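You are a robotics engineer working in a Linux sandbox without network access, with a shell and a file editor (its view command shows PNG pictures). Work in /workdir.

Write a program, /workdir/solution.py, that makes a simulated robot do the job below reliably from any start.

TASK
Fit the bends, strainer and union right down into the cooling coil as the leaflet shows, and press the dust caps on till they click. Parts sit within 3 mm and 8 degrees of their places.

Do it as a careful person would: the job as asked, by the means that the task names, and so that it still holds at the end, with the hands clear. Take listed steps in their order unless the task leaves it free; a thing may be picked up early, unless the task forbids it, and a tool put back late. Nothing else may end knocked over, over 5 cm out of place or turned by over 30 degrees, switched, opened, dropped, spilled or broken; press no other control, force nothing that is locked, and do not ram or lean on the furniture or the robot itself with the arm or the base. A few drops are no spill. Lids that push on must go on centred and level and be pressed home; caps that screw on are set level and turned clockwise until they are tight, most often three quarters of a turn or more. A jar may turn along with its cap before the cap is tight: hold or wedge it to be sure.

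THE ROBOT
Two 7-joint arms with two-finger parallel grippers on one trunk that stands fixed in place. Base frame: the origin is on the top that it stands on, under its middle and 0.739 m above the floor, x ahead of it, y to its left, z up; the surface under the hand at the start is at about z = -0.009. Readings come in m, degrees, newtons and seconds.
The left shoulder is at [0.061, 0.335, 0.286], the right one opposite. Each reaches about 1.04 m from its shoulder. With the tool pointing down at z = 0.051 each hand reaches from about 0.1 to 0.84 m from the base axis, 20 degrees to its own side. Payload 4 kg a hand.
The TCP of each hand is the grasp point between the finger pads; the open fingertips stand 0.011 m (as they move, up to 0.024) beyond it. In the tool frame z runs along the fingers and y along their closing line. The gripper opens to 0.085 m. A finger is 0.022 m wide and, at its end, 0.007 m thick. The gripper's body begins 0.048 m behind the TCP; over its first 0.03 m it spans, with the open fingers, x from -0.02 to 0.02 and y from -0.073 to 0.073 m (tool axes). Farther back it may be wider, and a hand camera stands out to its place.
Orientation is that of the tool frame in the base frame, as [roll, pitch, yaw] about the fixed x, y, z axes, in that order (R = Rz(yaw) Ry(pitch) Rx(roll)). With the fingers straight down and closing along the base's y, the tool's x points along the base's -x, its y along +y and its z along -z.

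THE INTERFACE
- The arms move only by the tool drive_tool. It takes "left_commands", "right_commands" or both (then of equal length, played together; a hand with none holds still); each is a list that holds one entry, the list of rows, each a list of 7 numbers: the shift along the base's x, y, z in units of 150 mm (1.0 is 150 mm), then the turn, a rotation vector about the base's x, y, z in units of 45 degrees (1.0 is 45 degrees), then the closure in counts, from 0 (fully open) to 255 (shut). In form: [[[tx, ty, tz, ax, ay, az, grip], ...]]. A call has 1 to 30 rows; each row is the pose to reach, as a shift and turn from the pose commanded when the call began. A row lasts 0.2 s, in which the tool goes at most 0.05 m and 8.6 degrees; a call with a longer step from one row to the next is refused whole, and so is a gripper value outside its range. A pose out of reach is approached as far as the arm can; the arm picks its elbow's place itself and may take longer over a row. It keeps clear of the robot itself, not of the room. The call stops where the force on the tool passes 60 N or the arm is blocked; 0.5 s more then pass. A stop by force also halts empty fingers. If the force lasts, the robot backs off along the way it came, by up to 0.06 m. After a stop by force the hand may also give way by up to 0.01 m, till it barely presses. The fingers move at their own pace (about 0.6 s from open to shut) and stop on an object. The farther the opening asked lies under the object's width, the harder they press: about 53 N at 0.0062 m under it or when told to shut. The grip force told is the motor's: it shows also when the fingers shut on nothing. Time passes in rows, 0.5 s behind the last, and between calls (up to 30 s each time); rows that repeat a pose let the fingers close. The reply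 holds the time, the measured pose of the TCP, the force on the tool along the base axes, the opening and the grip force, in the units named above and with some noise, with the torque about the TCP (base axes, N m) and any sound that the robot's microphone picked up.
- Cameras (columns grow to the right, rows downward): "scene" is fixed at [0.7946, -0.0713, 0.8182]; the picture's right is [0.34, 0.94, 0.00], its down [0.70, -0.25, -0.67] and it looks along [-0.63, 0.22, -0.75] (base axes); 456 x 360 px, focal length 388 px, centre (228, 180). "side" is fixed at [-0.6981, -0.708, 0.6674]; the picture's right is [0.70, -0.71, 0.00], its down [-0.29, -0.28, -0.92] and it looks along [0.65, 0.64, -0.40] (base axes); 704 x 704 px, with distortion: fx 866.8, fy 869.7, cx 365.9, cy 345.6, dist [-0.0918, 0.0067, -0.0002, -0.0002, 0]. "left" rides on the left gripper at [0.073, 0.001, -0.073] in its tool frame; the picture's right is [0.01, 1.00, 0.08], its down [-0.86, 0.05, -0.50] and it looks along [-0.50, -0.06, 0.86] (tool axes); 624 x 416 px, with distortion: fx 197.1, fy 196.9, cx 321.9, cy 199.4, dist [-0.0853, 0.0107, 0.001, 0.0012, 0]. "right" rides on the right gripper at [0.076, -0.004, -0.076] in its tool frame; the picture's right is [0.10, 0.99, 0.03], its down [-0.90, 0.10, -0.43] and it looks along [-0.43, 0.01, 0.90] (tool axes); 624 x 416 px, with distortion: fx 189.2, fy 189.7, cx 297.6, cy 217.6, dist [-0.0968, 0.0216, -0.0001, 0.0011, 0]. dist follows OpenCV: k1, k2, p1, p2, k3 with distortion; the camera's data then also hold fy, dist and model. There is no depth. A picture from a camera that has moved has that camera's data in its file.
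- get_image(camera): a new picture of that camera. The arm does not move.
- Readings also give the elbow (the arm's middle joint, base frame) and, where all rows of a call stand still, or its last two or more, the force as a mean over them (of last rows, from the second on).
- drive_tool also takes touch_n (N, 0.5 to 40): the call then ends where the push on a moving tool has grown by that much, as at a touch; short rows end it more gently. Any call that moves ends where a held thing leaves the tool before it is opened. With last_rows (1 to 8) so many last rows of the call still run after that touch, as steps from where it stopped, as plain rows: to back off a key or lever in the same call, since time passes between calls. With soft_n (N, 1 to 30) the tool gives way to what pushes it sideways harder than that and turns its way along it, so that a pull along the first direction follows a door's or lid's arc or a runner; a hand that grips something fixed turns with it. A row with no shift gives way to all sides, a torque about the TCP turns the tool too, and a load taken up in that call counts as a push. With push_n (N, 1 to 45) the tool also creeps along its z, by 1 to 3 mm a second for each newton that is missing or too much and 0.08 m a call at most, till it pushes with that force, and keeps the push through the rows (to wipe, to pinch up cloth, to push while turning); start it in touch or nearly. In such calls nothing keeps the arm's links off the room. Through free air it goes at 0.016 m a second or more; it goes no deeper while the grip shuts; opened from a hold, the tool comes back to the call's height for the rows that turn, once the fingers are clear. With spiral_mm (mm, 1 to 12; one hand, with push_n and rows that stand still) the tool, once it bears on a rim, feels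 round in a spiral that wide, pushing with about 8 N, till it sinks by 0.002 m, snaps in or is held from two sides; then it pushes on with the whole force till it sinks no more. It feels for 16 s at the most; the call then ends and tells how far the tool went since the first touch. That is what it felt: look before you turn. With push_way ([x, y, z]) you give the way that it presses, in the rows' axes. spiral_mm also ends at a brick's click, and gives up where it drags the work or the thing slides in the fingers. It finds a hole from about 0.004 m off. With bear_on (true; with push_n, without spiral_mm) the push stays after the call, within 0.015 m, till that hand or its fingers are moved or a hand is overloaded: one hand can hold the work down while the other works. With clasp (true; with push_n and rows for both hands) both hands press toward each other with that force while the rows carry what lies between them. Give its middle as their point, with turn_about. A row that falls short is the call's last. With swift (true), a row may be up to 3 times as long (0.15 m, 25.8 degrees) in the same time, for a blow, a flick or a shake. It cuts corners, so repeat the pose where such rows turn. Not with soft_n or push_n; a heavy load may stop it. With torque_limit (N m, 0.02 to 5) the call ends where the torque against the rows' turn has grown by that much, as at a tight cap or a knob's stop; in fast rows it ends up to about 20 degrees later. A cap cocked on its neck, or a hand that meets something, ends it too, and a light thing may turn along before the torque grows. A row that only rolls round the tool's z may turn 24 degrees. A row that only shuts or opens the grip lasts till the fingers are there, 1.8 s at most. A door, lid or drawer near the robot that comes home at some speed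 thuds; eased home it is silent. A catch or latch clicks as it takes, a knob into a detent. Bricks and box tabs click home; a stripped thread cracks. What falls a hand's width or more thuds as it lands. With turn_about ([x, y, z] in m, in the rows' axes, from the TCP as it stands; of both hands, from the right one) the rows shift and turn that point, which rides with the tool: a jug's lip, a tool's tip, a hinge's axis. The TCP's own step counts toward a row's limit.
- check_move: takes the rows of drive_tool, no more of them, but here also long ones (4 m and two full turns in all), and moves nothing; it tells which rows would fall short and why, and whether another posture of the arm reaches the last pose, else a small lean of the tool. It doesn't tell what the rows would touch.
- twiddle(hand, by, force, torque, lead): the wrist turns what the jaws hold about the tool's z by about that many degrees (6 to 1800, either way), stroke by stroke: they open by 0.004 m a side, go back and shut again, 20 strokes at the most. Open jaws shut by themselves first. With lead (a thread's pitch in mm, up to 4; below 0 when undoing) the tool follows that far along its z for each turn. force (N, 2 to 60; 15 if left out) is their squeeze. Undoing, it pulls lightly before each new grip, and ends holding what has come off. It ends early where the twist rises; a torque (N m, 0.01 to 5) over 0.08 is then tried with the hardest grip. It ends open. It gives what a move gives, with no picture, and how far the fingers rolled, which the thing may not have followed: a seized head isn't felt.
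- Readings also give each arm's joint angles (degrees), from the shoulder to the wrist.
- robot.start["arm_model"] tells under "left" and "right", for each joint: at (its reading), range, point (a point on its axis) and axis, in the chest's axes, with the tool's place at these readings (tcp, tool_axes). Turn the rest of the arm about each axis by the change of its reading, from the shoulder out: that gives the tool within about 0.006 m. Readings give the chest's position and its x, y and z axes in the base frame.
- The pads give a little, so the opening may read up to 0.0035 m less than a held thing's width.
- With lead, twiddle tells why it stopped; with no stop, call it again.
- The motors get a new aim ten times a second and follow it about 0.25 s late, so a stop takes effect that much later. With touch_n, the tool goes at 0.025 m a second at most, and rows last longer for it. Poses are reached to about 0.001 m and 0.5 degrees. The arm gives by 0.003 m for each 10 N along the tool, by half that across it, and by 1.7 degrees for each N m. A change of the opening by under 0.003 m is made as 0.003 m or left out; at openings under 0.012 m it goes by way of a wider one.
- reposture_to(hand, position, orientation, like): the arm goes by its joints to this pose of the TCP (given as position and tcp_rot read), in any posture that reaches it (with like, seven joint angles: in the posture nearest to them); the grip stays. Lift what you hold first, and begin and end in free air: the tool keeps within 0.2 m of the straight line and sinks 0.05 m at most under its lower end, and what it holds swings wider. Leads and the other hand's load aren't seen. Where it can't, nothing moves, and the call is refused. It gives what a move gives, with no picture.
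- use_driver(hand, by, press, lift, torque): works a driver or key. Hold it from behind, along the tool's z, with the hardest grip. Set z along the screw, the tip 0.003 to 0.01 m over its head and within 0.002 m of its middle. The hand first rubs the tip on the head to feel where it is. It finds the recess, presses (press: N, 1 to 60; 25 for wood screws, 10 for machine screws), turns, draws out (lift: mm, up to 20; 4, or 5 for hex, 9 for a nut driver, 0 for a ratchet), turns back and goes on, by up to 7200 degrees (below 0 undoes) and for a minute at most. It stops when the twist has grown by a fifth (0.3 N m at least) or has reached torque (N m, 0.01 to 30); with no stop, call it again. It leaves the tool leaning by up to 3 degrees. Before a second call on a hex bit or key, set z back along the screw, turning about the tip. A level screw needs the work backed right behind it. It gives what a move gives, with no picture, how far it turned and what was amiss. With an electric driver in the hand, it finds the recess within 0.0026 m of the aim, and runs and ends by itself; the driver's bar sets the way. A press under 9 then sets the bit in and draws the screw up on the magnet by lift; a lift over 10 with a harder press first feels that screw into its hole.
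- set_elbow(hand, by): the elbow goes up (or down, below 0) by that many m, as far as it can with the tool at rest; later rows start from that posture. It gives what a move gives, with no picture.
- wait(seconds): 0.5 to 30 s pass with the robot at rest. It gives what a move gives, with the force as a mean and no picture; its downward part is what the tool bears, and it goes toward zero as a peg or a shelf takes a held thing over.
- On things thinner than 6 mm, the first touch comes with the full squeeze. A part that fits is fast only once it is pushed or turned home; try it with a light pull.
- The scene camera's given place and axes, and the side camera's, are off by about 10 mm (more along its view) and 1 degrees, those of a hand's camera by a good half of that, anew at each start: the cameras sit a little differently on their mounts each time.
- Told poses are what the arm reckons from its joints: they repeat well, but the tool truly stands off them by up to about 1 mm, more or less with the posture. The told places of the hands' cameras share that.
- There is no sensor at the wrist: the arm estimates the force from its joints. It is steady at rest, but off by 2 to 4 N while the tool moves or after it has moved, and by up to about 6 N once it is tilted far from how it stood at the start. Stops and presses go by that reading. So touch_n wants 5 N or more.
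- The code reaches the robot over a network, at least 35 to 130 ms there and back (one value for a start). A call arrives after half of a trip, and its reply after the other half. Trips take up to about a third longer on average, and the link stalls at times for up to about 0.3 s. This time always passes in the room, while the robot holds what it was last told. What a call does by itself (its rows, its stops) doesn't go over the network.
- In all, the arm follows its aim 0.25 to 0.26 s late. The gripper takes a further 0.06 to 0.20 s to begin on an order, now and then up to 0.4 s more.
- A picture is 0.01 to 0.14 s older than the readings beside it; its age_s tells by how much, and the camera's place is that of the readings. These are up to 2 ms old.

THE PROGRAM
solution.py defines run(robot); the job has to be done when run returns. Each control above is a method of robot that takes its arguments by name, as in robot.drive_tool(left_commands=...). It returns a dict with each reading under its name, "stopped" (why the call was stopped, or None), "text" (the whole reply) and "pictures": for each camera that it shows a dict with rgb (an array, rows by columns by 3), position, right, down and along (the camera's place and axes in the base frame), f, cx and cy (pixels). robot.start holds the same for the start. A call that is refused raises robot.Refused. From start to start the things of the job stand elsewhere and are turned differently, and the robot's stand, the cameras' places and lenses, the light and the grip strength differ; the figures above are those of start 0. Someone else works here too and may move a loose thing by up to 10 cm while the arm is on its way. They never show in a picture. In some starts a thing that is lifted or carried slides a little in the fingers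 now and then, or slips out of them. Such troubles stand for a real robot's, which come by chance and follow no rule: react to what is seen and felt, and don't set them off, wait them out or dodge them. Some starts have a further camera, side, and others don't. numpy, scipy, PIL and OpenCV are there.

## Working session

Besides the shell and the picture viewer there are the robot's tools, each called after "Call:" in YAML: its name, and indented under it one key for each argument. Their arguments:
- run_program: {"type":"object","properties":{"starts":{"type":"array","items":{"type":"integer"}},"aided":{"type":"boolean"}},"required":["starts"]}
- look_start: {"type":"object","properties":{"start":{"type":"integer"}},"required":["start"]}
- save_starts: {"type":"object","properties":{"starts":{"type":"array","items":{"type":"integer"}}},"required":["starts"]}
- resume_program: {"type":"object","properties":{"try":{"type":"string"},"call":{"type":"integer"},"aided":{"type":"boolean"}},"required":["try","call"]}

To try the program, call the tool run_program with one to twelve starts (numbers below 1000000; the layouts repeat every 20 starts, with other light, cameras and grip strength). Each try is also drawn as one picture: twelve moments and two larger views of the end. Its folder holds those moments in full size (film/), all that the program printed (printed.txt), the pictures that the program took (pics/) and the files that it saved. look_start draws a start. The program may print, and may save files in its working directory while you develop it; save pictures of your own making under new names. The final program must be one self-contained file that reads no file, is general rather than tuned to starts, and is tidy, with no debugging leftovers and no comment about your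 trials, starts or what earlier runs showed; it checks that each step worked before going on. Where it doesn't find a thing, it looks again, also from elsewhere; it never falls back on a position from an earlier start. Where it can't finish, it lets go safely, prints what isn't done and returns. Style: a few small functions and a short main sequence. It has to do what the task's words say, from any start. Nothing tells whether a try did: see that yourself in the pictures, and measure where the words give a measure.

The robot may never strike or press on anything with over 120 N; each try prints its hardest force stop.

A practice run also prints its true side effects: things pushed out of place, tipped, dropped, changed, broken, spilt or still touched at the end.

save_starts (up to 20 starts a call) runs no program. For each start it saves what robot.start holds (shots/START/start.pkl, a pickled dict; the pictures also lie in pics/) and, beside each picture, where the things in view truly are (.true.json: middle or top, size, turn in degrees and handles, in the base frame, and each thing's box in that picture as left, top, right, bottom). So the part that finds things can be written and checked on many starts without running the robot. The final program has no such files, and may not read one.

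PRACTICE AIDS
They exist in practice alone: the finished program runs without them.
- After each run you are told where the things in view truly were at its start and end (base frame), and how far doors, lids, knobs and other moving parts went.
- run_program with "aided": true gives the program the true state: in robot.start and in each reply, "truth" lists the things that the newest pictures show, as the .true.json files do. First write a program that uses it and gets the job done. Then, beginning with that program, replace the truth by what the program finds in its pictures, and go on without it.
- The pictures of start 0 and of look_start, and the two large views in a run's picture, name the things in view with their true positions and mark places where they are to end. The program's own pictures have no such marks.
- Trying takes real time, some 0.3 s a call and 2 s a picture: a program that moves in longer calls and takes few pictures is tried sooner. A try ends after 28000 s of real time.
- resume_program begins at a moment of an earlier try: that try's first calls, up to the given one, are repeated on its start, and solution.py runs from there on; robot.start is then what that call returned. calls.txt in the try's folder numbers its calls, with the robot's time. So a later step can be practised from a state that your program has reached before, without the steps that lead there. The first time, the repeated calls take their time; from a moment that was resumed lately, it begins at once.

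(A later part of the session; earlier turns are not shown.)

Call:
run_program:
  starts: [22,25,28,33,35,38,31,47]
  aided: true

```text
start 22: the program ran to its end; ended at 2801 s after 1079 calls; force stops 0; side effects: coil inlet cap was dropped, not set down; picture: runs/019_start22/film.png
truly, at the start (base frame, m): copper return bend middle [0.163, 0.248, 0.02], turned -73.0 degrees; copper return bend middle [0.167, 0.112, 0.02], turned -86.0 degrees; copper return bend middle [0.246, 0.27, 0.02], turned 90.0 degrees; copper return bend middle [0.245, 0.201, 0.02], turned -91.0 degrees; copper return bend middle [0.292, 0.27, 0.02], turned 89.0 degrees; copper return bend middle [0.291, 0.2, 0.02], turned 89.0 degrees; copper return bend middle [0.347, 0.297, 0.02], turned 58.0 degrees; copper inlet strainer middle [0.317, -0.275, 0.029], turned -179.0 degrees; brass outlet union middle [0.267, -0.201, 0.025], turned -170.0 degrees; red dust cap middle [0.156, -0.173, 0.009], turned -167.0 degrees; blue dust cap middle [0.196, -0.315, 0.009], turned -116.0 degrees; small cooling coil middle [0.251, 0.0, 0.048], turned -91.0 degrees; coil leaflet middle [0.547, -0.097, 0.123], turned -91.0 degrees; coil job board middle [0.279, 0.0, 0.002], turned -91.0 degrees; blue shirt middle [0.278, 0.481, 0.038], its own corners (two of the hem, then the upper outer ends) [[0.285, 0.387, -0.002], [0.26, 0.492, -0.004], [0.406, 0.399, 0.006], [0.218, 0.413, -0.004]], the middle of its top edge [0.312, 0.591, -0.001], 12% lying open; washing basket middle [0.301, 0.489, 0.036], turned -1.0 degrees
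truly, at the end (base frame, m): copper return bend middle [0.263, -0.066, 0.104], turned -91.0 degrees; copper return bend middle [0.238, -0.051, 0.104], turned -91.0 degrees; copper return bend middle [0.265, 0.052, 0.104], turned 89.0 degrees; copper return bend middle [0.249, -0.103, 0.104], turned -31.0 degrees; copper return bend middle [0.264, -0.007, 0.104], turned 89.0 degrees; copper return bend middle [0.239, 0.067, 0.104], turned 89.0 degrees; copper return bend middle [0.238, 0.008, 0.104], turned 89.0 degrees; copper inlet strainer middle [0.24, 0.111, 0.113], turned 65.0 degrees; brass outlet union middle [0.265, 0.096, 0.109], turned -106.0 degrees; red dust cap middle [0.255, 0.051, 0.095], turned 74.0 degrees; blue dust cap middle [0.196, -0.315, 0.009], turned -116.0 degrees; blue shirt middle [0.278, 0.481, 0.038], its own corners (two of the hem, then the upper outer ends) [[0.285, 0.387, -0.002], [0.26, 0.492, -0.004], [0.406, 0.399, 0.006], [0.218, 0.413, -0.004]], the middle of its top edge [0.312, 0.591, -0.001], 12% lying open; washing basket middle [0.301, 0.489, 0.036], turned -1.0 degrees
front bend 2: the part slipped out of the fingers; looking again
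union: the part slipped out of the fingers; looking again
strainer: the part slipped out of the fingers; looking again
red cap: the part slipped out of the fingers; looking again
red cap: no red cap can be gripped; looking again
red cap: no red cap can be gripped; looking again
red cap: no red cap can be gripped; looking again
red cap: no red cap can be gripped; looking again
red cap: no red cap can be gripped; looking again
red cap: no red cap can be gripped; looking again
red cap: no red cap can be gripped; looking again
Not done: red cap, blue cap

start 25: the program ran to its end; ended at 2718 s after 1144 calls; force stops 0; side effects: coil inlet cap was dropped, not set down; picture: runs/019_start25/film.png
truly, at the start (base frame, m): copper return bend middle [0.218, 0.282, 0.024], turned 93.0 degrees; copper return bend middle [0.222, 0.211, 0.024], turned -85.0 degrees; copper return bend middle [0.265, 0.284, 0.024], turned 93.0 degrees; copper return bend middle [0.269, 0.213, 0.024], turned -85.0 degrees; copper return bend middle [0.312, 0.287, 0.024], turned 93.0 degrees; copper return bend middle [0.316, 0.216, 0.024], turned 93.0 degrees; copper return bend middle [0.408, 0.299, 0.024], turned 26.0 degrees; copper inlet strainer middle [0.369, -0.168, 0.033], turned -93.0 degrees; brass outlet union middle [0.376, -0.334, 0.018], turned -75.0 degrees; red dust cap middle [0.201, -0.21, 0.012], turned 45.0 degrees; blue dust cap middle [0.267, -0.299, 0.012], turned 160.0 degrees; small cooling coil middle [0.29, 0.011, 0.052], turned -87.0 degrees; blue shirt middle [0.283, 0.493, 0.041], its own corners (two of the hem, then the upper outer ends) [[0.297, 0.399, 0.001], [0.264, 0.502, -0.001], [0.417, 0.42, 0.009], [0.228, 0.42, -0.001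]], the middle of its top edge [0.309, 0.605, 0.002], 12% lying open; washing basket middle [0.306, 0.502, 0.038], turned 3.0 degrees; coil job board middle [0.318, 0.012, 0.006], turned -87.0 degrees; coil leaflet middle [0.58, 0.099, 0.126], turned -87.0 degrees
truly, at the end (base frame, m): copper return bend middle [0.277, 0.017, 0.109], turned 93.0 degrees; copper return bend middle [0.3, 0.064, 0.109], turned -87.0 degrees; copper return bend middle [0.273, 0.078, 0.109], turned 93.0 degrees; copper return bend middle [0.303, 0.004, 0.109], turned -87.0 degrees; copper return bend middle [0.307, -0.056, 0.109], turned 93.0 degrees; copper return bend middle [0.28, -0.043, 0.109], turned 93.0 degrees; copper return bend middle [0.296, -0.094, 0.109], turned -27.0 degrees; copper inlet strainer middle [0.271, 0.123, 0.119], turned -86.0 degrees; brass outlet union middle [0.298, 0.109, 0.114], turned 48.0 degrees; red dust cap middle [0.294, 0.033, 0.096], turned 83.0 degrees; blue dust cap middle [0.267, -0.299, 0.012], turned 160.0 degrees; blue shirt middle [0.283, 0.493, 0.041], its own corners (two of the hem, then the upper outer ends) [[0.297, 0.399, 0.001], [0.264, 0.502, -0.001], [0.417, 0.42, 0.009], [0.228, 0.42, -0.001]], the middle of its top edge [0.309, 0.605, 0.002], 12% lying open; washing basket middle [0.306, 0.502, 0.038], turned 3.0 degrees
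front bend 1: the part slipped out of the fingers; looking again
strainer: the part slipped out of the fingers; looking again
red cap: the fingers missed the red cap; looking again
red cap: no red cap can be gripped; looking again
red cap: no red cap can be gripped; looking again
red cap: the part slipped out of the fingers; looking again
red cap: no red cap can be gripped; looking again
red cap: no red cap can be gripped; looking again
red cap: no red cap can be gripped; looking again
red cap: no red cap can be gripped; looking again
red cap: no red cap can be gripped; looking again
Not done: red cap, blue cap

start 28: the program ran to its end; ended at 2648 s after 1069 calls; force stops 0; side effects: none; picture: runs/019_start28/film.png
truly, at the start (base frame, m): copper return bend middle [0.194, 0.234, 0.022], turned 94.0 degrees; copper return bend middle [0.146, 0.184, 0.022], turned 107.0 degrees; copper return bend middle [0.24, 0.237, 0.022], turned 94.0 degrees; copper return bend middle [0.245, 0.167, 0.022], turned 94.0 degrees; copper return bend middle [0.286, 0.24, 0.022], turned 94.0 degrees; copper return bend middle [0.291, 0.17, 0.022], turned 94.0 degrees; copper return bend middle [0.333, 0.243, 0.022], turned 94.0 degrees; copper inlet strainer middle [0.299, -0.229, 0.031], turned 67.0 degrees; brass outlet union middle [0.319, -0.376, 0.016], turned -130.0 degrees; red dust cap middle [0.184, -0.265, 0.01], turned -7.0 degrees; blue dust cap middle [0.225, -0.312, 0.01], turned 154.0 degrees; small cooling coil middle [0.267, -0.031, 0.049], turned -86.0 degrees; coil leaflet middle [0.572, -0.062, 0.125], turned -87.0 degrees; coil job board middle [0.295, -0.029, 0.004], turned -86.0 degrees; blue shirt middle [0.255, 0.451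, 0.039], its own corners (two of the hem, then the upper outer ends) [[0.27, 0.358, -0.001], [0.236, 0.46, -0.003], [0.39, 0.379, 0.008], [0.2, 0.378, -0.003]], the middle of its top edge [0.28, 0.563, 0.001], 12% lying open; washing basket middle [0.277, 0.461, 0.034], turned 4.0 degrees
truly, at the end (base frame, m): copper return bend middle [0.254, -0.025, 0.105], turned 94.0 degrees; copper return bend middle [0.277, 0.021, 0.105], turned 94.0 degrees; copper return bend middle [0.258, -0.084, 0.105], turned -86.0 degrees; copper return bend middle [0.281, -0.038, 0.105], turned 94.0 degrees; copper return bend middle [0.251, 0.034, 0.105], turned 94.0 degrees; copper return bend middle [0.285, -0.097, 0.105], turned 94.0 degrees; copper return bend middle [0.275, -0.134, 0.105], turned 154.0 degrees; copper inlet strainer middle [0.248, 0.078, 0.114], turned 139.0 degrees; brass outlet union middle [0.275, 0.065, 0.11], turned -118.0 degrees; red dust cap middle [0.27, -0.01, 0.096], turned 47.0 degrees; blue dust cap middle [0.225, -0.312, 0.01], turned 154.0 degrees; blue shirt middle [0.255, 0.451, 0.039], its own corners (two of the hem, then the upper outer ends) [[0.27, 0.358, -0.001], [0.236, 0.46, -0.003], [0.39, 0.379, 0.008], [0.2, 0.378, -0.003]], the middle of its top edge [0.28, 0.563, 0.001], 12% lying open; washing basket middle [0.277, 0.461, 0.034], turned 4.0 degrees
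front bend 2: the part slipped out of the fingers; looking again
union: the part slipped out of the fingers; looking again
red cap: the part slipped out of the fingers; looking again
red cap: no red cap can be gripped; looking again
red cap: no red cap can be gripped; looking again
red cap: no red cap can be gripped; looking again
red cap: no red cap can be gripped; looking again
red cap: no red cap can be gripped; looking again
red cap: no red cap can be gripped; looking again
red cap: no red cap can be gripped; looking again
red cap: no red cap can be gripped; looking again
Not done: red cap, blue cap

start 33: the program ran to its end; ended at 2426 s after 960 calls; force stops 0; side effects: none; picture: runs/019_start33/film.png
truly, at the start (base frame, m): copper return bend middle [0.284, 0.291, 0.025], turned 87.0 degrees; copper return bend middle [0.231, 0.221, 0.025], turned 108.0 degrees; copper return bend middle [0.331, 0.289, 0.025], turned 87.0 degrees; copper return bend middle [0.328, 0.218, 0.025], turned 87.0 degrees; copper return bend middle [0.378, 0.286, 0.025], turned 87.0 degrees; copper return bend middle [0.375, 0.216, 0.025], turned 87.0 degrees; copper return bend middle [0.425, 0.284, 0.025], turned 87.0 degrees; copper inlet strainer middle [0.369, -0.258, 0.035], turned -66.0 degrees; brass outlet union middle [0.377, -0.162, 0.031], turned -63.0 degrees; red dust cap middle [0.212, -0.137, 0.014], turned -9.0 degrees; blue dust cap middle [0.244, -0.249, 0.014], turned 135.0 degrees; small cooling coil middle [0.327, 0.015, 0.054], turned -93.0 degrees; coil job board middle [0.355, 0.014, 0.008], turned -93.0 degrees; blue shirt middle [0.371, 0.495, 0.043], its own corners (two of the hem, then the upper outer ends) [[0.375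, 0.401, 0.003], [0.353, 0.507, 0.001], [0.496, 0.409, 0.011], [0.308, 0.429, 0.0]], the middle of its top edge [0.409, 0.604, 0.004], 12% lying open; coil leaflet middle [0.622, -0.102, 0.128], turned -90.0 degrees; washing basket middle [0.394, 0.502, 0.039], turned -3.0 degrees
truly, at the end (base frame, m): copper return bend middle [0.34, 0.007, 0.11], turned 87.0 degrees; copper return bend middle [0.343, 0.067, 0.11], turned 87.0 degrees; copper return bend middle [0.337, -0.053, 0.11], turned 86.0 degrees; copper return bend middle [0.318, 0.083, 0.11], turned 87.0 degrees; copper return bend middle [0.322, -0.09, 0.11], turned 147.0 degrees; copper return bend middle [0.315, 0.023, 0.11], turned 87.0 degrees; copper return bend middle [0.315, -0.052, 0.096], turned -93.0 degrees; copper inlet strainer middle [0.369, -0.258, 0.035], turned -66.0 degrees; brass outlet union middle [0.377, -0.162, 0.031], turned -63.0 degrees; red dust cap middle [0.212, -0.137, 0.014], turned -9.0 degrees; blue dust cap middle [0.244, -0.249, 0.014], turned 135.0 degrees; blue shirt middle [0.371, 0.495, 0.043], its own corners (two of the hem, then the upper outer ends) [[0.375, 0.401, 0.003], [0.353, 0.507, 0.001], [0.496, 0.409, 0.011], [0.308, 0.429, 0.0]], the middle of its top edge [0.409, 0.604, 0.004], 12% lying open; washing basket middle [0.394, 0.502, 0.039], turned -3.0 degrees
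front bend 3: the part slipped out of the fingers; looking again
front bend 3: no bend can be gripped; looking again
front bend 3: no bend can be gripped; looking again
front bend 3: no bend can be gripped; looking again
front bend 3: no bend can be gripped; looking again
front bend 3: no bend can be gripped; looking again
front bend 3: no bend can be gripped; looking again
front bend 3: no bend can be gripped; looking again
front bend 3: no bend can be gripped; looking again
front bend 3: no bend can be gripped; looking again
front bend 3: no bend can be gripped; looking again
Not done: front bend 3, union, strainer, red cap, blue cap

start 35: the program ran to its end; ended at 2734 s after 1055 calls; force stops 0; side effects: none; picture: runs/019_start35/film.png
truly, at the start (base frame, m): copper return bend middle [0.212, 0.244, 0.024], turned -82.0 degrees; copper return bend middle [0.161, 0.087, 0.013], turned 123.0 degrees; copper return bend middle [0.258, 0.248, 0.024], turned 96.0 degrees; copper return bend middle [0.264, 0.179, 0.024], turned 96.0 degrees; copper return bend middle [0.304, 0.253, 0.024], turned 97.0 degrees; copper return bend middle [0.311, 0.184, 0.024], turned 96.0 degrees; copper return bend middle [0.35, 0.257, 0.024], turned 96.0 degrees; copper inlet strainer middle [0.331, -0.215, 0.034], turned -56.0 degrees; brass outlet union middle [0.357, -0.315, 0.029], turned -101.0 degrees; red dust cap middle [0.267, -0.204, 0.013], turned -10.0 degrees; blue dust cap middle [0.212, -0.266, 0.013], turned -34.0 degrees; small cooling coil middle [0.293, -0.018, 0.052], turned -84.0 degrees; blue shirt middle [0.267, 0.463, 0.042], its own corners (two of the hem, then the upper outer ends) [[0.284, 0.37, 0.002], [0.247, 0.472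, 0.0], [0.403, 0.395, 0.01], [0.214, 0.389, 0.0]], the middle of its top edge [0.288, 0.576, 0.003], 12% lying open; washing basket middle [0.288, 0.473, 0.039], turned 6.0 degrees; coil job board middle [0.321, -0.016, 0.007], turned -84.0 degrees; coil leaflet middle [0.558, 0.113, 0.127], turned -84.0 degrees
truly, at the end (base frame, m): copper return bend middle [0.274, 0.047, 0.108], turned -85.0 degrees; copper return bend middle [0.28, -0.012, 0.108], turned 95.0 degrees; copper return bend middle [0.285, -0.071, 0.108], turned 96.0 degrees; copper return bend middle [0.307, -0.024, 0.108], turned 96.0 degrees; copper return bend middle [0.303, -0.121, 0.108], turned -25.0 degrees; copper return bend middle [0.301, 0.034, 0.108], turned 96.0 degrees; copper return bend middle [0.312, -0.083, 0.108], turned 96.0 degrees; copper inlet strainer middle [0.27, 0.091, 0.117], turned 14.0 degrees; brass outlet union middle [0.296, 0.079, 0.113], turned -141.0 degrees; red dust cap middle [0.27, 0.091, 0.143], turned 69.0 degrees; blue dust cap middle [0.291, -0.042, 0.106], turned 3.0 degrees; blue shirt middle [0.267, 0.463, 0.042], its own corners (two of the hem, then the upper outer ends) [[0.284, 0.37, 0.002], [0.247, 0.472, 0.0], [0.403, 0.395, 0.01], [0.214, 0.389, 0.0]], the middle of its top edge [0.288, 0.576, 0.003], 12% lying open; washing basket middle [0.288, 0.473, 0.039], turned 6.0 degrees
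front bend 1: the part slipped out of the fingers; looking again
union: the part slipped out of the fingers; looking again
red cap: the part slipped out of the fingers; looking again
blue cap: the part slipped out of the fingers; looking again
blue cap: no blue cap can be gripped; looking again
blue cap: no blue cap can be gripped; looking again
blue cap: no blue cap can be gripped; looking again
blue cap: no blue cap can be gripped; looking again
blue cap: no blue cap can be gripped; looking again
blue cap: no blue cap can be gripped; looking again
blue cap: no blue cap can be gripped; looking again
Not done: blue cap

start 38: the program ran to its end; ended at 2478 s after 986 calls; force stops 0; side effects: none; picture: runs/019_start38/film.png
truly, at the start (base frame, m): copper return bend middle [0.247, 0.263, 0.027], turned 90.0 degrees; copper return bend middle [0.183, 0.199, 0.016], turned -84.0 degrees; copper return bend middle [0.295, 0.264, 0.027], turned 90.0 degrees; copper return bend middle [0.296, 0.191, 0.027], turned 93.0 degrees; copper return bend middle [0.343, 0.264, 0.027], turned 90.0 degrees; copper return bend middle [0.344, 0.192, 0.027], turned 90.0 degrees; copper return bend middle [0.392, 0.264, 0.027], turned 90.0 degrees; copper inlet strainer middle [0.328, -0.223, 0.037], turned 51.0 degrees; brass outlet union middle [0.264, -0.325, 0.033], turned -43.0 degrees; red dust cap middle [0.216, -0.14, 0.016], turned 135.0 degrees; blue dust cap middle [0.178, -0.24, 0.004], turned -60.0 degrees; small cooling coil middle [0.307, -0.016, 0.057], turned -90.0 degrees; coil job board middle [0.336, -0.016, 0.009], turned -90.0 degrees; coil leaflet middle [0.594, -0.054, 0.129], turned -89.0 degrees; blue shirt middle [0.324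, 0.466, 0.044], its own corners (two of the hem, then the upper outer ends) [[0.333, 0.372, 0.004], [0.305, 0.476, 0.002], [0.454, 0.386, 0.013], [0.265, 0.396, 0.002]], the middle of its top edge [0.356, 0.577, 0.006], 12% lying open; washing basket middle [0.347, 0.474, 0.04], turned 0.0 degrees
truly, at the end (base frame, m): copper return bend middle [0.308, -0.123, 0.114], turned 150.0 degrees; copper return bend middle [0.295, -0.07, 0.114], turned -90.0 degrees; copper return bend middle [0.294, 0.052, 0.114], turned 90.0 degrees; copper return bend middle [0.321, -0.024, 0.114], turned 90.0 degrees; copper return bend middle [0.294, -0.009, 0.114], turned 90.0 degrees; copper return bend middle [0.32, 0.038, 0.114], turned 90.0 degrees; copper return bend middle [0.321, -0.085, 0.114], turned 90.0 degrees; copper inlet strainer middle [0.293, 0.099, 0.124], turned 104.0 degrees; brass outlet union middle [0.32, 0.084, 0.12], turned 72.0 degrees; red dust cap middle [0.073, 0.012, 0.004], turned 115.0 degrees; blue dust cap middle [0.178, -0.24, 0.004], turned -60.0 degrees; blue shirt middle [0.324, 0.466, 0.044], its own corners (two of the hem, then the upper outer ends) [[0.333, 0.372, 0.004], [0.305, 0.476, 0.002], [0.454, 0.386, 0.013], [0.265, 0.396, 0.002]], the middle of its top edge [0.356, 0.577, 0.006], 12% lying open; washing basket middle [0.347, 0.474, 0.04], turned 0.0 degrees
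back bend 1: the part slipped out of the fingers; looking again
union: the part slipped out of the fingers; looking again
red cap: the part slipped out of the fingers; looking again
red cap: no free way for the left arm; looking again
red cap: no red cap can be gripped; looking again
red cap: no red cap can be gripped; looking again
red cap: no red cap can be gripped; looking again
red cap: no red cap can be gripped; looking again
red cap: no red cap can be gripped; looking again
red cap: no red cap can be gripped; looking again
red cap: no red cap can be gripped; looking again
Not done: red cap, blue cap

start 31: the program ran to its end; ended at 2777 s after 1113 calls; force stops 0; side effects: none; picture: runs/019_start31/film.png
truly, at the start (base frame, m): copper return bend middle [0.262, 0.227, 0.031], turned 85.0 degrees; copper return bend middle [0.255, 0.153, 0.031], turned 86.0 degrees; copper return bend middle [0.282, 0.273, 0.031], turned 177.0 degrees; copper return bend middle [0.304, 0.149, 0.031], turned 85.0 degrees; copper return bend middle [0.36, 0.218, 0.031], turned 85.0 degrees; copper return bend middle [0.353, 0.145, 0.031], turned 85.0 degrees; copper return bend middle [0.486, 0.242, 0.031], turned 71.0 degrees; copper inlet strainer middle [0.365, -0.233, 0.041], turned -138.0 degrees; brass outlet union middle [0.279, -0.381, 0.037], turned -96.0 degrees; red dust cap middle [0.191, -0.288, 0.02], turned 11.0 degrees; blue dust cap middle [0.223, -0.345, 0.02], turned -80.0 degrees; coil leaflet middle [0.598, -0.033, 0.133], turned -98.0 degrees; small cooling coil middle [0.295, -0.063, 0.061], turned -95.0 degrees; coil job board middle [0.325, -0.065, 0.013], turned -95.0 degrees; blue shirt middle [0.36, 0.415, 0.048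], its own corners (two of the hem, then the upper outer ends) [[0.36, 0.321, 0.007], [0.342, 0.427, 0.006], [0.482, 0.323, 0.016], [0.295, 0.352, 0.005]], the middle of its top edge [0.402, 0.522, 0.009], 12% lying open
truly, at the end (base frame, m): copper return bend middle [0.288, 0.008, 0.12], turned 85.0 degrees; copper return bend middle [0.308, -0.072, 0.12], turned 85.0 degrees; copper return bend middle [0.283, -0.054, 0.12], turned -96.0 degrees; copper return bend middle [0.277, -0.116, 0.12], turned 85.0 degrees; copper return bend middle [0.314, -0.01, 0.12], turned 85.0 degrees; copper return bend middle [0.303, -0.134, 0.12], turned 85.0 degrees; copper return bend middle [0.286, -0.172, 0.12], turned 145.0 degrees; copper inlet strainer middle [0.292, 0.055, 0.13], turned -90.0 degrees; brass outlet union middle [0.318, 0.037, 0.126], turned -103.0 degrees; red dust cap middle [0.31, 0.023, 0.11], turned -148.0 degrees; blue dust cap middle [0.223, -0.345, 0.02], turned -80.0 degrees; blue shirt middle [0.36, 0.415, 0.048], its own corners (two of the hem, then the upper outer ends) [[0.36, 0.321, 0.007], [0.342, 0.427, 0.006], [0.482, 0.323, 0.016], [0.295, 0.352, 0.005]], the middle of its top edge [0.402, 0.522, 0.009], 12% lying open; washing basket middle [0.383, 0.421, 0.045], turned -5.0 degrees
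back bend 3: the part slipped out of the fingers; looking again
front bend 2: the bend did not stay in its place; looking again
front bend 2: the part slipped out of the fingers; looking again
strainer: the part slipped out of the fingers; looking again
red cap: the part slipped out of the fingers; looking again
red cap: no red cap can be gripped; looking again
red cap: no red cap can be gripped; looking again
red cap: no red cap can be gripped; looking again
red cap: no red cap can be gripped; looking again
red cap: no red cap can be gripped; looking again
red cap: no red cap can be gripped; looking again
Not done: red cap, blue cap

start 47: the program ran to its end; ended at 2239 s after 960 calls; force stops 0; side effects: none; picture: runs/019_start47/film.png
truly, at the start (base frame, m): copper return bend middle [0.214, 0.192, 0.025], turned -60.0 degrees; copper return bend middle [0.22, 0.131, 0.025], turned 101.0 degrees; copper return bend middle [0.305, 0.233, 0.025], turned 94.0 degrees; copper return bend middle [0.31, 0.161, 0.025], turned 94.0 degrees; copper return bend middle [0.353, 0.236, 0.025], turned 94.0 degrees; copper return bend middle [0.358, 0.164, 0.025], turned 94.0 degrees; copper return bend middle [0.441, 0.276, 0.025], turned 22.0 degrees; copper inlet strainer middle [0.421, -0.16, 0.035], turned -96.0 degrees; brass outlet union middle [0.371, -0.359, 0.03], turned -151.0 degrees; red dust cap middle [0.303, -0.231, 0.014], turned 11.0 degrees; blue dust cap middle [0.33, -0.341, 0.014], turned 137.0 degrees; small cooling coil middle [0.333, -0.045, 0.054], turned -86.0 degrees; coil leaflet middle [0.624, -0.072, 0.127], turned -89.0 degrees; coil job board middle [0.361, -0.043, 0.007], turned -86.0 degrees; blue shirt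 middle [0.323, 0.437, 0.042], its own corners (two of the hem, then the upper outer ends) [[0.337, 0.344, 0.002], [0.304, 0.447, 0.0], [0.457, 0.365, 0.01], [0.268, 0.365, -0.001]], the middle of its top edge [0.348, 0.55, 0.003], 12% lying open; washing basket middle [0.345, 0.447, 0.035], turned 4.0 degrees
truly, at the end (base frame, m): copper return bend middle [0.347, -0.051, 0.111], turned -86.0 degrees; copper return bend middle [0.343, 0.01, 0.111], turned 94.0 degrees; copper return bend middle [0.34, -0.151, 0.111], turned -27.0 degrees; copper return bend middle [0.315, 0.023, 0.111], turned 93.0 degrees; copper return bend middle [0.351, -0.112, 0.111], turned 94.0 degrees; copper return bend middle [0.323, -0.099, 0.111], turned 93.0 degrees; copper return bend middle [0.319, -0.038, 0.111], turned -87.0 degrees; copper inlet strainer middle [0.312, 0.069, 0.121], turned -84.0 degrees; brass outlet union middle [0.34, 0.055, 0.117], turned -114.0 degrees; red dust cap middle [0.312, 0.069, 0.149], turned -21.0 degrees; blue dust cap middle [0.34, 0.055, 0.14], turned 147.0 degrees; blue shirt middle [0.323, 0.437, 0.042], its own corners (two of the hem, then the upper outer ends) [[0.337, 0.344, 0.002], [0.304, 0.447, 0.0], [0.457, 0.365, 0.01], [0.268, 0.365, -0.001]], the middle of its top edge [0.348, 0.55, 0.003], 12% lying open; washing basket middle [0.345, 0.447, 0.035], turned 4.0 degrees
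front bend 1: the part slipped out of the fingers; looking again
union: the part slipped out of the fingers; looking again
strainer: the part slipped out of the fingers; looking again
blue cap: the part slipped out of the fingers; looking again
All parts are fitted.
```

```bash
cd /workdir && ls && wc -l src/*.py
```

```text
all.txt
build.py
c.sh
cal.pkl
cal2.pkl
dev.py
dev_drop.py
dev_truth.py
ed.py
exp_collect.py
exp_phys.py
exp_self.py
exp_self2.py
exp_track.py
lib0.py
lib1.py
mock.py
pics
prog.py
runs
s.sh
shots
solution.py
src
src_old1
src_old2
src_old3
start0
t17.py
t2.py
t3.py
t_bl.py
t_cache.py
t_cal.py
t_cap.py
t_cap2.py
t_cap3.py
t_cap4.py
t_cap5.py
t_cap6.py
t_chk.py
t_drop.py
t_ev.py
t_find.py
t_hue.py
t_lib.py
t_mark.py
t_off.py
t_ov.py
t_ov2.py
t_plan.py
t_probe.py
t_rack.py
t_res.py
t_res2.py
t_show.py
t_tilt.py
t_why.py
tf.sh
tools.py
v
   82 src/a_base.py
  276 src/b_model.py
  195 src/c_vision.py
  289 src/c_vision2.py
  177 src/d_plan.py
  148 src/e_arm.py
  317 src/f_job.py
 1484 total
```

```bash
cd /workdir && cat src/a_base.py src/b_model.py
```

```text
"""Pipe up the cooling coil as its leaflet shows: seven bends, union, strainer, two dust caps."""
from contextlib import suppress
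from copy import copy
from dataclasses import dataclass, field
from itertools import product

import cv2
import numpy as np
from scipy import ndimage
from scipy.optimize import least_squares, milp
from scipy.sparse.csgraph import connected_components
from scipy.spatial import cKDTree
from scipy.spatial.distance import cdist
from scipy.spatial.transform import Rotation

MM = 0.001
X, Y, Z = np.eye(3)


class Setback(Exception):
    """A step did not work out."""


# ---------------------------------------------------------------- poses (4 x 4 matrices)

def rot(axes, degrees):
    return Rotation.from_euler(axes, degrees, degrees=True).as_matrix()


def turned(vector):
    return Rotation.from_rotvec(vector, degrees=True).as_matrix()


def turn_of(matrix):
    return Rotation.from_matrix(matrix[:3, :3]).as_rotvec(degrees=True)


def pose(place=(0, 0, 0), axes=np.eye(3)):
    out = np.eye(4)
    out[:3, :3], out[:3, 3] = axes, place
    return out


def inverse(frame):
    return pose(-frame[:3, :3].T @ frame[:3, 3], frame[:3, :3].T)


def carry(frame, points):
    return np.asarray(points) @ frame[:3, :3].T + frame[:3, 3]


def shifted(frame, by):
    return pose(frame[:3, 3] + by, frame[:3, :3])


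def length(vector):
    return np.linalg.norm(vector, axis=-1)


def unit(vector):
    return vector / (length(vector)[..., None] + 1e-12)


def angle(a, b):
    return np.degrees(np.arccos(np.clip(unit(a) @ unit(b), -1, 1)))


def wrap(degrees):
    return (degrees + 180) % 360 - 180


def grid(*axes):
    return np.stack(np.meshgrid(*axes, indexing="ij"), -1)


def line(start, goal, step=0.04):
    """Poses on the straight way from one pose to another."""
    shift, turn = goal[:3, 3] - start[:3, 3], turn_of(goal @ inverse(start))
    count = int(max(length(shift) / step, length(turn) / 8)) + 1
    return [pose(start[:3, 3] + shift * share, turned(turn * share) @ start[:3, :3])
            for share in np.arange(1, count + 1) / count]


# ---------------------------------------------------------------- the work
# Sizes are nominal; the true scale is measured. The bench frame lies on the board under the
# coil's middle, x away from the coil's front. A part's frame lies at its lower end.

PITCH, RIM, SOCKET_DEPTH, CAP_DEPTH = 31.75 * MM, 100 * MM, 9.5 * MM, 9.5 * MM
SOCKETS = np.array([[(row - 0.5) * PITCH * np.sqrt(0.75), (3.75 - k - row / 2) * PITCH, RIM]
                    for row in (0, 1) for k in range(8)])
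NEAR, FAR = SOCKETS[:8], SOCKETS[8:]
CIRCLE = np.array([rot("z", a) @ X for a in range(0, 360, 15)])
BLOCKS = [("table", (-900, -1200, -60), (900, 1200, -12)),      # surface, two corners (mm)
          ("board", (-112, -337, -12), (172, 337, 0)),
          ("wood", (-115, -340, -12), (175, 340, -0.3)),        # the board's edge
          ("wood", (-80, 180, -1), (110, 325, 8)),              # the bends' rack
          ("wood", (-6, -318, 0), (46, -182, 14)),              # the fittings' holder
          ("steel", (-50, -143, 0), (50, 143, 28)),
          ("steel", (-31, -143, 0), (31, 143, 89)),
          ("other", (-51, -44, 20), (0, 44, 68))]               # the coil's label
METAL, RED, BLUE, YELLOW, GLINT = range(5)                      # tints: weights of log R, G, B
TINTS = np.float32([(1.6, -1.6, 0), (1, -1.6, 0.6), (-1, 0, 1), (0, 1.2, -1.2), (0, 0, 1.6)])
DOWN = rot("y", 180)
LEANS = sorted(range(-135, 136, 15), key=abs)


@dataclass
class Grip:
    """Where the pads may take a part: their middle, gap and overlap (mm), the tool's axes, and
    how far they may lean and shift from there."""
    centre: tuple
    width: float
    overlap: float
    axes: np.ndarray = field(default_factory=lambda: DOWN)
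    cost: float = 0
    leans: list = field(default_factory=lambda: LEANS)
    play: float = 7.5
    skew: float = 0         # the pads turn the part by this much as they shut


@dataclass(eq=False)
class Kind:
    name: str
    rings: np.ndarray       # its skin, as rings of points along its middle line
    grips: list
    hue: float = 35         # degrees from the metal tint toward the yellow one
    tint: int = METAL
    symmetry: int = 15      # it looks the same after this turn about its z

    @property
    def height(self):
        return self.rings[..., 2].max()

    def twins(self):
        return [pose(axes=rot("z", a)) for a in range(0, 360, self.symmetry)]


def lathed(*profile):
    return np.array([CIRCLE * width / 2 + Z * height for height, width in profile]) * MM


def arched():
    leg = lathed((0, 10), (3, 12.4), (9, 12.7), (14.5, 12.7)) + Y * PITCH / 2
    arch = [(CIRCLE * 6.35 * MM + Y * PITCH / 2) @ rot("x", a).T + Z * 17.5 * MM
            for a in range(0, 181, 18)]
    return np.concatenate([leg, arch, leg[::-1] * (1, -1, 1)])


def end_to_end(height):
    return Grip((0, 0, height / 2), height, 4.5, rot("x", 90) @ DOWN, 10, [0, 180])


BEND = Kind("bend", arched(), symmetry=180, grips=[
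    Grip((0, 0, 33.4), 12.7, 9, rot("z", 90) @ DOWN),
    *(Grip((0, 14 * side, 25), 12.7, 6, rot("z", 90) @ DOWN, 8) for side in (1, -1)),
    *(Grip((0, 0, 33.4), 12.7, 9, rot("z", 90) @ DOWN, 8, skew=skew) for skew in (35, -35)),
    Grip((0, 0, 17), 44.4, 6, cost=6), Grip((0, 0, 19.5), 44.4, 6, cost=8),
    *(Grip((0, 8 * side, 19.9), 39.8, 4.5, rot("zy", (90 * roll, 90)), 10)
      for side, roll in product((1, -1), repeat=2)),
    *(Grip((0, 15.9, 7), 12.7, 4.5, rot("z", turn) @ DOWN, 9, LEANS[9:], 0)
      for turn in np.add.outer((0, 180), (0, 20, -20)).flat)])
STRAINER = Kind("strainer", lathed((0, 10), (3, 12.4), (15, 12.4), (20, 19), (31, 19), (42, 19),
                                   (48, 9.5), (60, 9.5)),
                [Grip((0, 0, 36), 19, 7), Grip((0, 0, 23), 19, 7, cost=6), end_to_end(60)])
UNION = Kind("union", lathed((0, 10), (3, 12.4), (15, 12.4), (23, 12.4), (23.1, 22.5), (30, 22.5),
                             (38, 22.5), (38.1, 16), (47, 16), (51, 10)),
             [Grip((0, 0, 32), 20.5, 6), Grip((0, 0, 9), 12.4, 6, DOWN, 8, LEANS[11:], 0),
              end_to_end(51)], 64)
RED_CAP = Kind("red cap", lathed((0, 16.3), (7, 16.3), (14.5, 16.3), (16, 14)),
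               [Grip((0, 0, 9), 16.3, 6), Grip((0, 0, 4), 16.3, 3, cost=8), end_to_end(16)], -4, RED)
BLUE_CAP = Kind("blue cap", lathed((0, 22.8), (7, 22.8), (14.5, 22.8), (16, 20.5)),
                [Grip((0, 0, 9), 22.8, 6), Grip((0, 0, 4), 22.8, 3, cost=8), end_to_end(16)], -145, BLUE)


@dataclass(eq=False)
class Step:
    """One part of the leaflet and its seat in the bench frame."""
    name: str
    kind: Kind
    seat: np.ndarray
    fitting: "Step" = None      # what a cap goes on


def bend_step(name, a, b):
    across = unit(a - b)
    return Step(name, BEND, pose((a + b) / 2 - Z * SOCKET_DEPTH,
                                 np.column_stack([np.cross(across, Z), across, Z])))


def cap_step(cap, fitting):
    return Step(cap.name, cap, shifted(fitting.seat, Z * (fitting.kind.height - CAP_DEPTH)), fitting)


OUTLET = Step("union", UNION, pose(FAR[0] - Z * SOCKET_DEPTH))
INLET = Step("strainer", STRAINER, pose(NEAR[0] - Z * SOCKET_DEPTH))
STEPS = [*(bend_step(f"back bend {k // 2 + 1}", FAR[k], FAR[k + 1]) for k in (1, 3, 5)),
         bend_step("cross bend", NEAR[7], FAR[7]),
         *(bend_step(f"front bend {k // 2 + 1}", NEAR[k], NEAR[k + 1]) for k in (1, 3, 5)),
         OUTLET, INLET, cap_step(RED_CAP, INLET), cap_step(BLUE_CAP, OUTLET)]


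@dataclass(eq=False)
class Part:
    kind: Kind
    frame: np.ndarray
    scale: float
    area: float = 0         # how much of it the pictures bear out, in mm2 and as a share
    share: float = 0

    def at(self, frame):
        return Part(self.kind, frame, self.scale)

    def moved(self, shift, turn=np.eye(3)):
        """The part shifted, and turned about its middle."""
        return self.at(pose(self.middle() + shift, turn) @ shifted(self.frame, -self.middle()))

    def skin(self):
        return carry(self.frame, self.kind.rings * self.scale)

    def middle(self):
        return carry(self.frame, Z * self.kind.height * self.scale / 2)

    def sunk(self, blocks):
        """Which of its rings are down in the holes of a rack."""
        return np.any([box_gap(frame, corners, self.skin().mean(1)) < 0
                       for surface, frame, corners in blocks if surface == "wood"], 0)

    def needs_close_look(self):
        return self.kind.tint != METAL or self.share < 0.3 or angle(self.frame[:3, 2], Z) > 1

    def balls(self):
        skin = self.skin()
        return np.c_[skin.mean(1), length(skin[:, 0] - skin.mean(1))]


@dataclass
class Bench:
    """What is known of the work: the board with its coil, the parts and the things around."""
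    frame: np.ndarray
    scale: float
    basket: tuple = (0.345, 0.08)       # y and z of its near rim
    leaflet: tuple = (0.18, 0, 0)       # x, y and turn of its lower edge
    loose: list = field(default_factory=list)
    placed: list = field(default_factory=list)      # the steps whose part is in its place
    home: list = field(default_factory=list)        # and those where it is felt to be right down

    def point(self, nominal):
        return carry(self.frame, np.asarray(nominal) * self.scale)

    def seated(self, step):
        frame = pose(self.point(step.seat[:3, 3]), self.frame[:3, :3] @ step.seat[:3, :3])
        return Part(step.kind, frame, self.scale)

    def fitted(self, but=None):
        return [self.seated(step) for step in self.placed if step is not but]

    def others(self, part):
        return [other for other in self.loose if other is not part] + self.fitted()

    def wanted(self):
        return [step.kind for step in STEPS if step not in self.placed]

    def to_do(self):
        return [step for step in STEPS if step not in self.home]

    def cups(self):
        return np.c_[self.point(SOCKETS - Z * 7 * MM), np.full(len(SOCKETS), 9 * MM * self.scale)]

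    def sheet(self, x, y, turn):
        """The frame of the leaflet's face: z runs up the sheet."""
        return self.frame @ pose((x, y, -0.012 * self.scale), rot("yz", (30, turn)))

    def blocks(self):
        """All that stands on the table, as boxes: surface, frame and two corners."""
        wall, rim = self.basket
        work = [(surface, self.frame, np.array(corners) * MM * self.scale)
                for surface, *corners in BLOCKS]
        plates = [("other", pose(SHOULDER * (1, side, 0)), np.array([(-0.05, -0.05, -0.02), (0.05, 0.05, 0)]))
                  for side in (1, -1)]
        return work + plates + [
            ("other", self.frame, np.array([(-0.125, wall, -0.02), (0.21, wall + 0.25, rim)])),
            ("other", self.frame, np.array([(-0.11, wall + 0.03, 0), (0.2, wall + 0.24, 0.14)])),
            ("other", self.sheet(*self.leaflet), np.array([(0, -0.21, 0), (0.1, 0.21, 0.305)]))]


def box_gap(frame, corners, points):
    """Signed distance of points from a box."""
    out = abs(carry(inverse(frame), points) - corners.mean(0)) - (corners[1] - corners[0]) / 2
    return length(np.maximum(out, 0)) + np.minimum(out.max(-1), 0)


# ---------------------------------------------------------------- the robot's shape

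SHOULDER, UPPER_ARM, FOREARM, HAND = np.array([0.06, 0.33, 0.2857]), 0.4208, 0.3143, 0.3094
WIDE_OPEN = 0.0852


def posture(side, tool):
    """Elbow-up joint angles for a tool pose (side: 1 left, -1 right); None if out of reach."""
    x, y, z = tool[:3, 3] - HAND * tool[:3, 2] - SHOULDER * (1, side, 1)
    out, heading = np.hypot(x, y), np.degrees(np.arctan2(y, x))
    cosine = (out ** 2 + z ** 2 - UPPER_ARM ** 2 - FOREARM ** 2) / (2 * UPPER_ARM * FOREARM)
    if out < 0.1 or not -0.78 < cosine < 0.975:
        return None
    elbow = np.arccos(cosine)
    lift = np.arctan2(out, z) - np.arctan2(FOREARM * np.sin(elbow), UPPER_ARM + FOREARM * cosine)
    lift, elbow = np.degrees([lift, elbow])
    wrist = rot("yz", (lift + elbow, heading)).T @ tool[:3, :3]
    twist, bend, roll = np.degrees([np.arctan2(wrist[1, 2], wrist[0, 2]),
                                    np.arccos(min(wrist[2, 2], 1)),
                                    np.arctan2(wrist[2, 1], -wrist[2, 0])])
    roll = wrap(roll - 180)
    if abs(twist) > 150 or not 8 < bend < 112 or abs(roll) > 163 or abs(heading) > 150:
        return None
    return np.array([-side * heading, lift, 0, elbow, side * twist, bend, side * roll])


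def skeleton(side, joints):
    """Shoulder, elbow, wrist and tool pose at these joint angles."""
    q = joints * (-side, 1, side, 1, side, 1, side)
    upper = rot("ZY", q[:2])
    fore = upper @ rot("ZY", q[2:4])
    axes = fore @ rot("ZYZ", q[4:] + (0, 0, 180))
    places = np.cumsum([SHOULDER * (1, side, 1), upper[:, 2] * UPPER_ARM, fore[:, 2] * FOREARM,
                        axes[:, 2] * HAND], axis=0)
    return *places[:3], pose(places[3], axes)


def rod(a, b, radius, count=8):
    return np.c_[np.linspace(a, b, count), np.full(count, radius)]


def fingertip(width):
    """How far the fingertips stand beyond the TCP."""
    return -0.0325 + np.sqrt(0.05715 ** 2 - (width / 2 - 0.0049) ** 2)


def hand_balls(width):
    """The hand as balls (x, y, z, radius) in the tool frame."""
    y, z = width / 2 / MM, fingertip(width) / MM
    half = [*((x, y + 3.5, z - back, 3.5) for x in (-7.5, 0, 7.5) for back in (3.5, 10, 17, 24, 31)),
            *((x, y + out, z, 0) for x in (-11, 11) for out in (0, 7)),
            *((x, *ball) for x in (-6, 6) for ball in [
                (y + 7, z - 22, 6), (y + 9, z - 33, 8), (y + 8, z - 54, 16), (y + 20, z - 52, 15),
                (40 + 0.4 * y, -45, 18), (45 + 0.25 * y, -70, 18), (20, -62, 18)]),
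            (60, 25, -150, 27)]
    body = [(-43, 0, -95, 20), *((0, 0, -back, 47) for back in range(118, 320, 38))]
    return np.vstack([half, np.multiply(half, (1, -1, 1, 1)), body]) * MM


def balls_at(frame, balls):
    return np.c_[carry(frame, balls[:, :3]), balls[:, 3]]


STAND = np.vstack([rod((0, 0, 0.02), (0, 0, 0.08), 0.06, 2), rod((-0.05, 0, 0.11), (0.05, 0, 0.11), 0.045, 3),
                   rod((0, 0, 0.1), (-0.1, 0, 0.6), 0.025, 16),
                   *(rod(SHOULDER * (1, side, 0), SHOULDER * (1, side, 1), 0.054, 12)
                     for side in (1, -1))])
```

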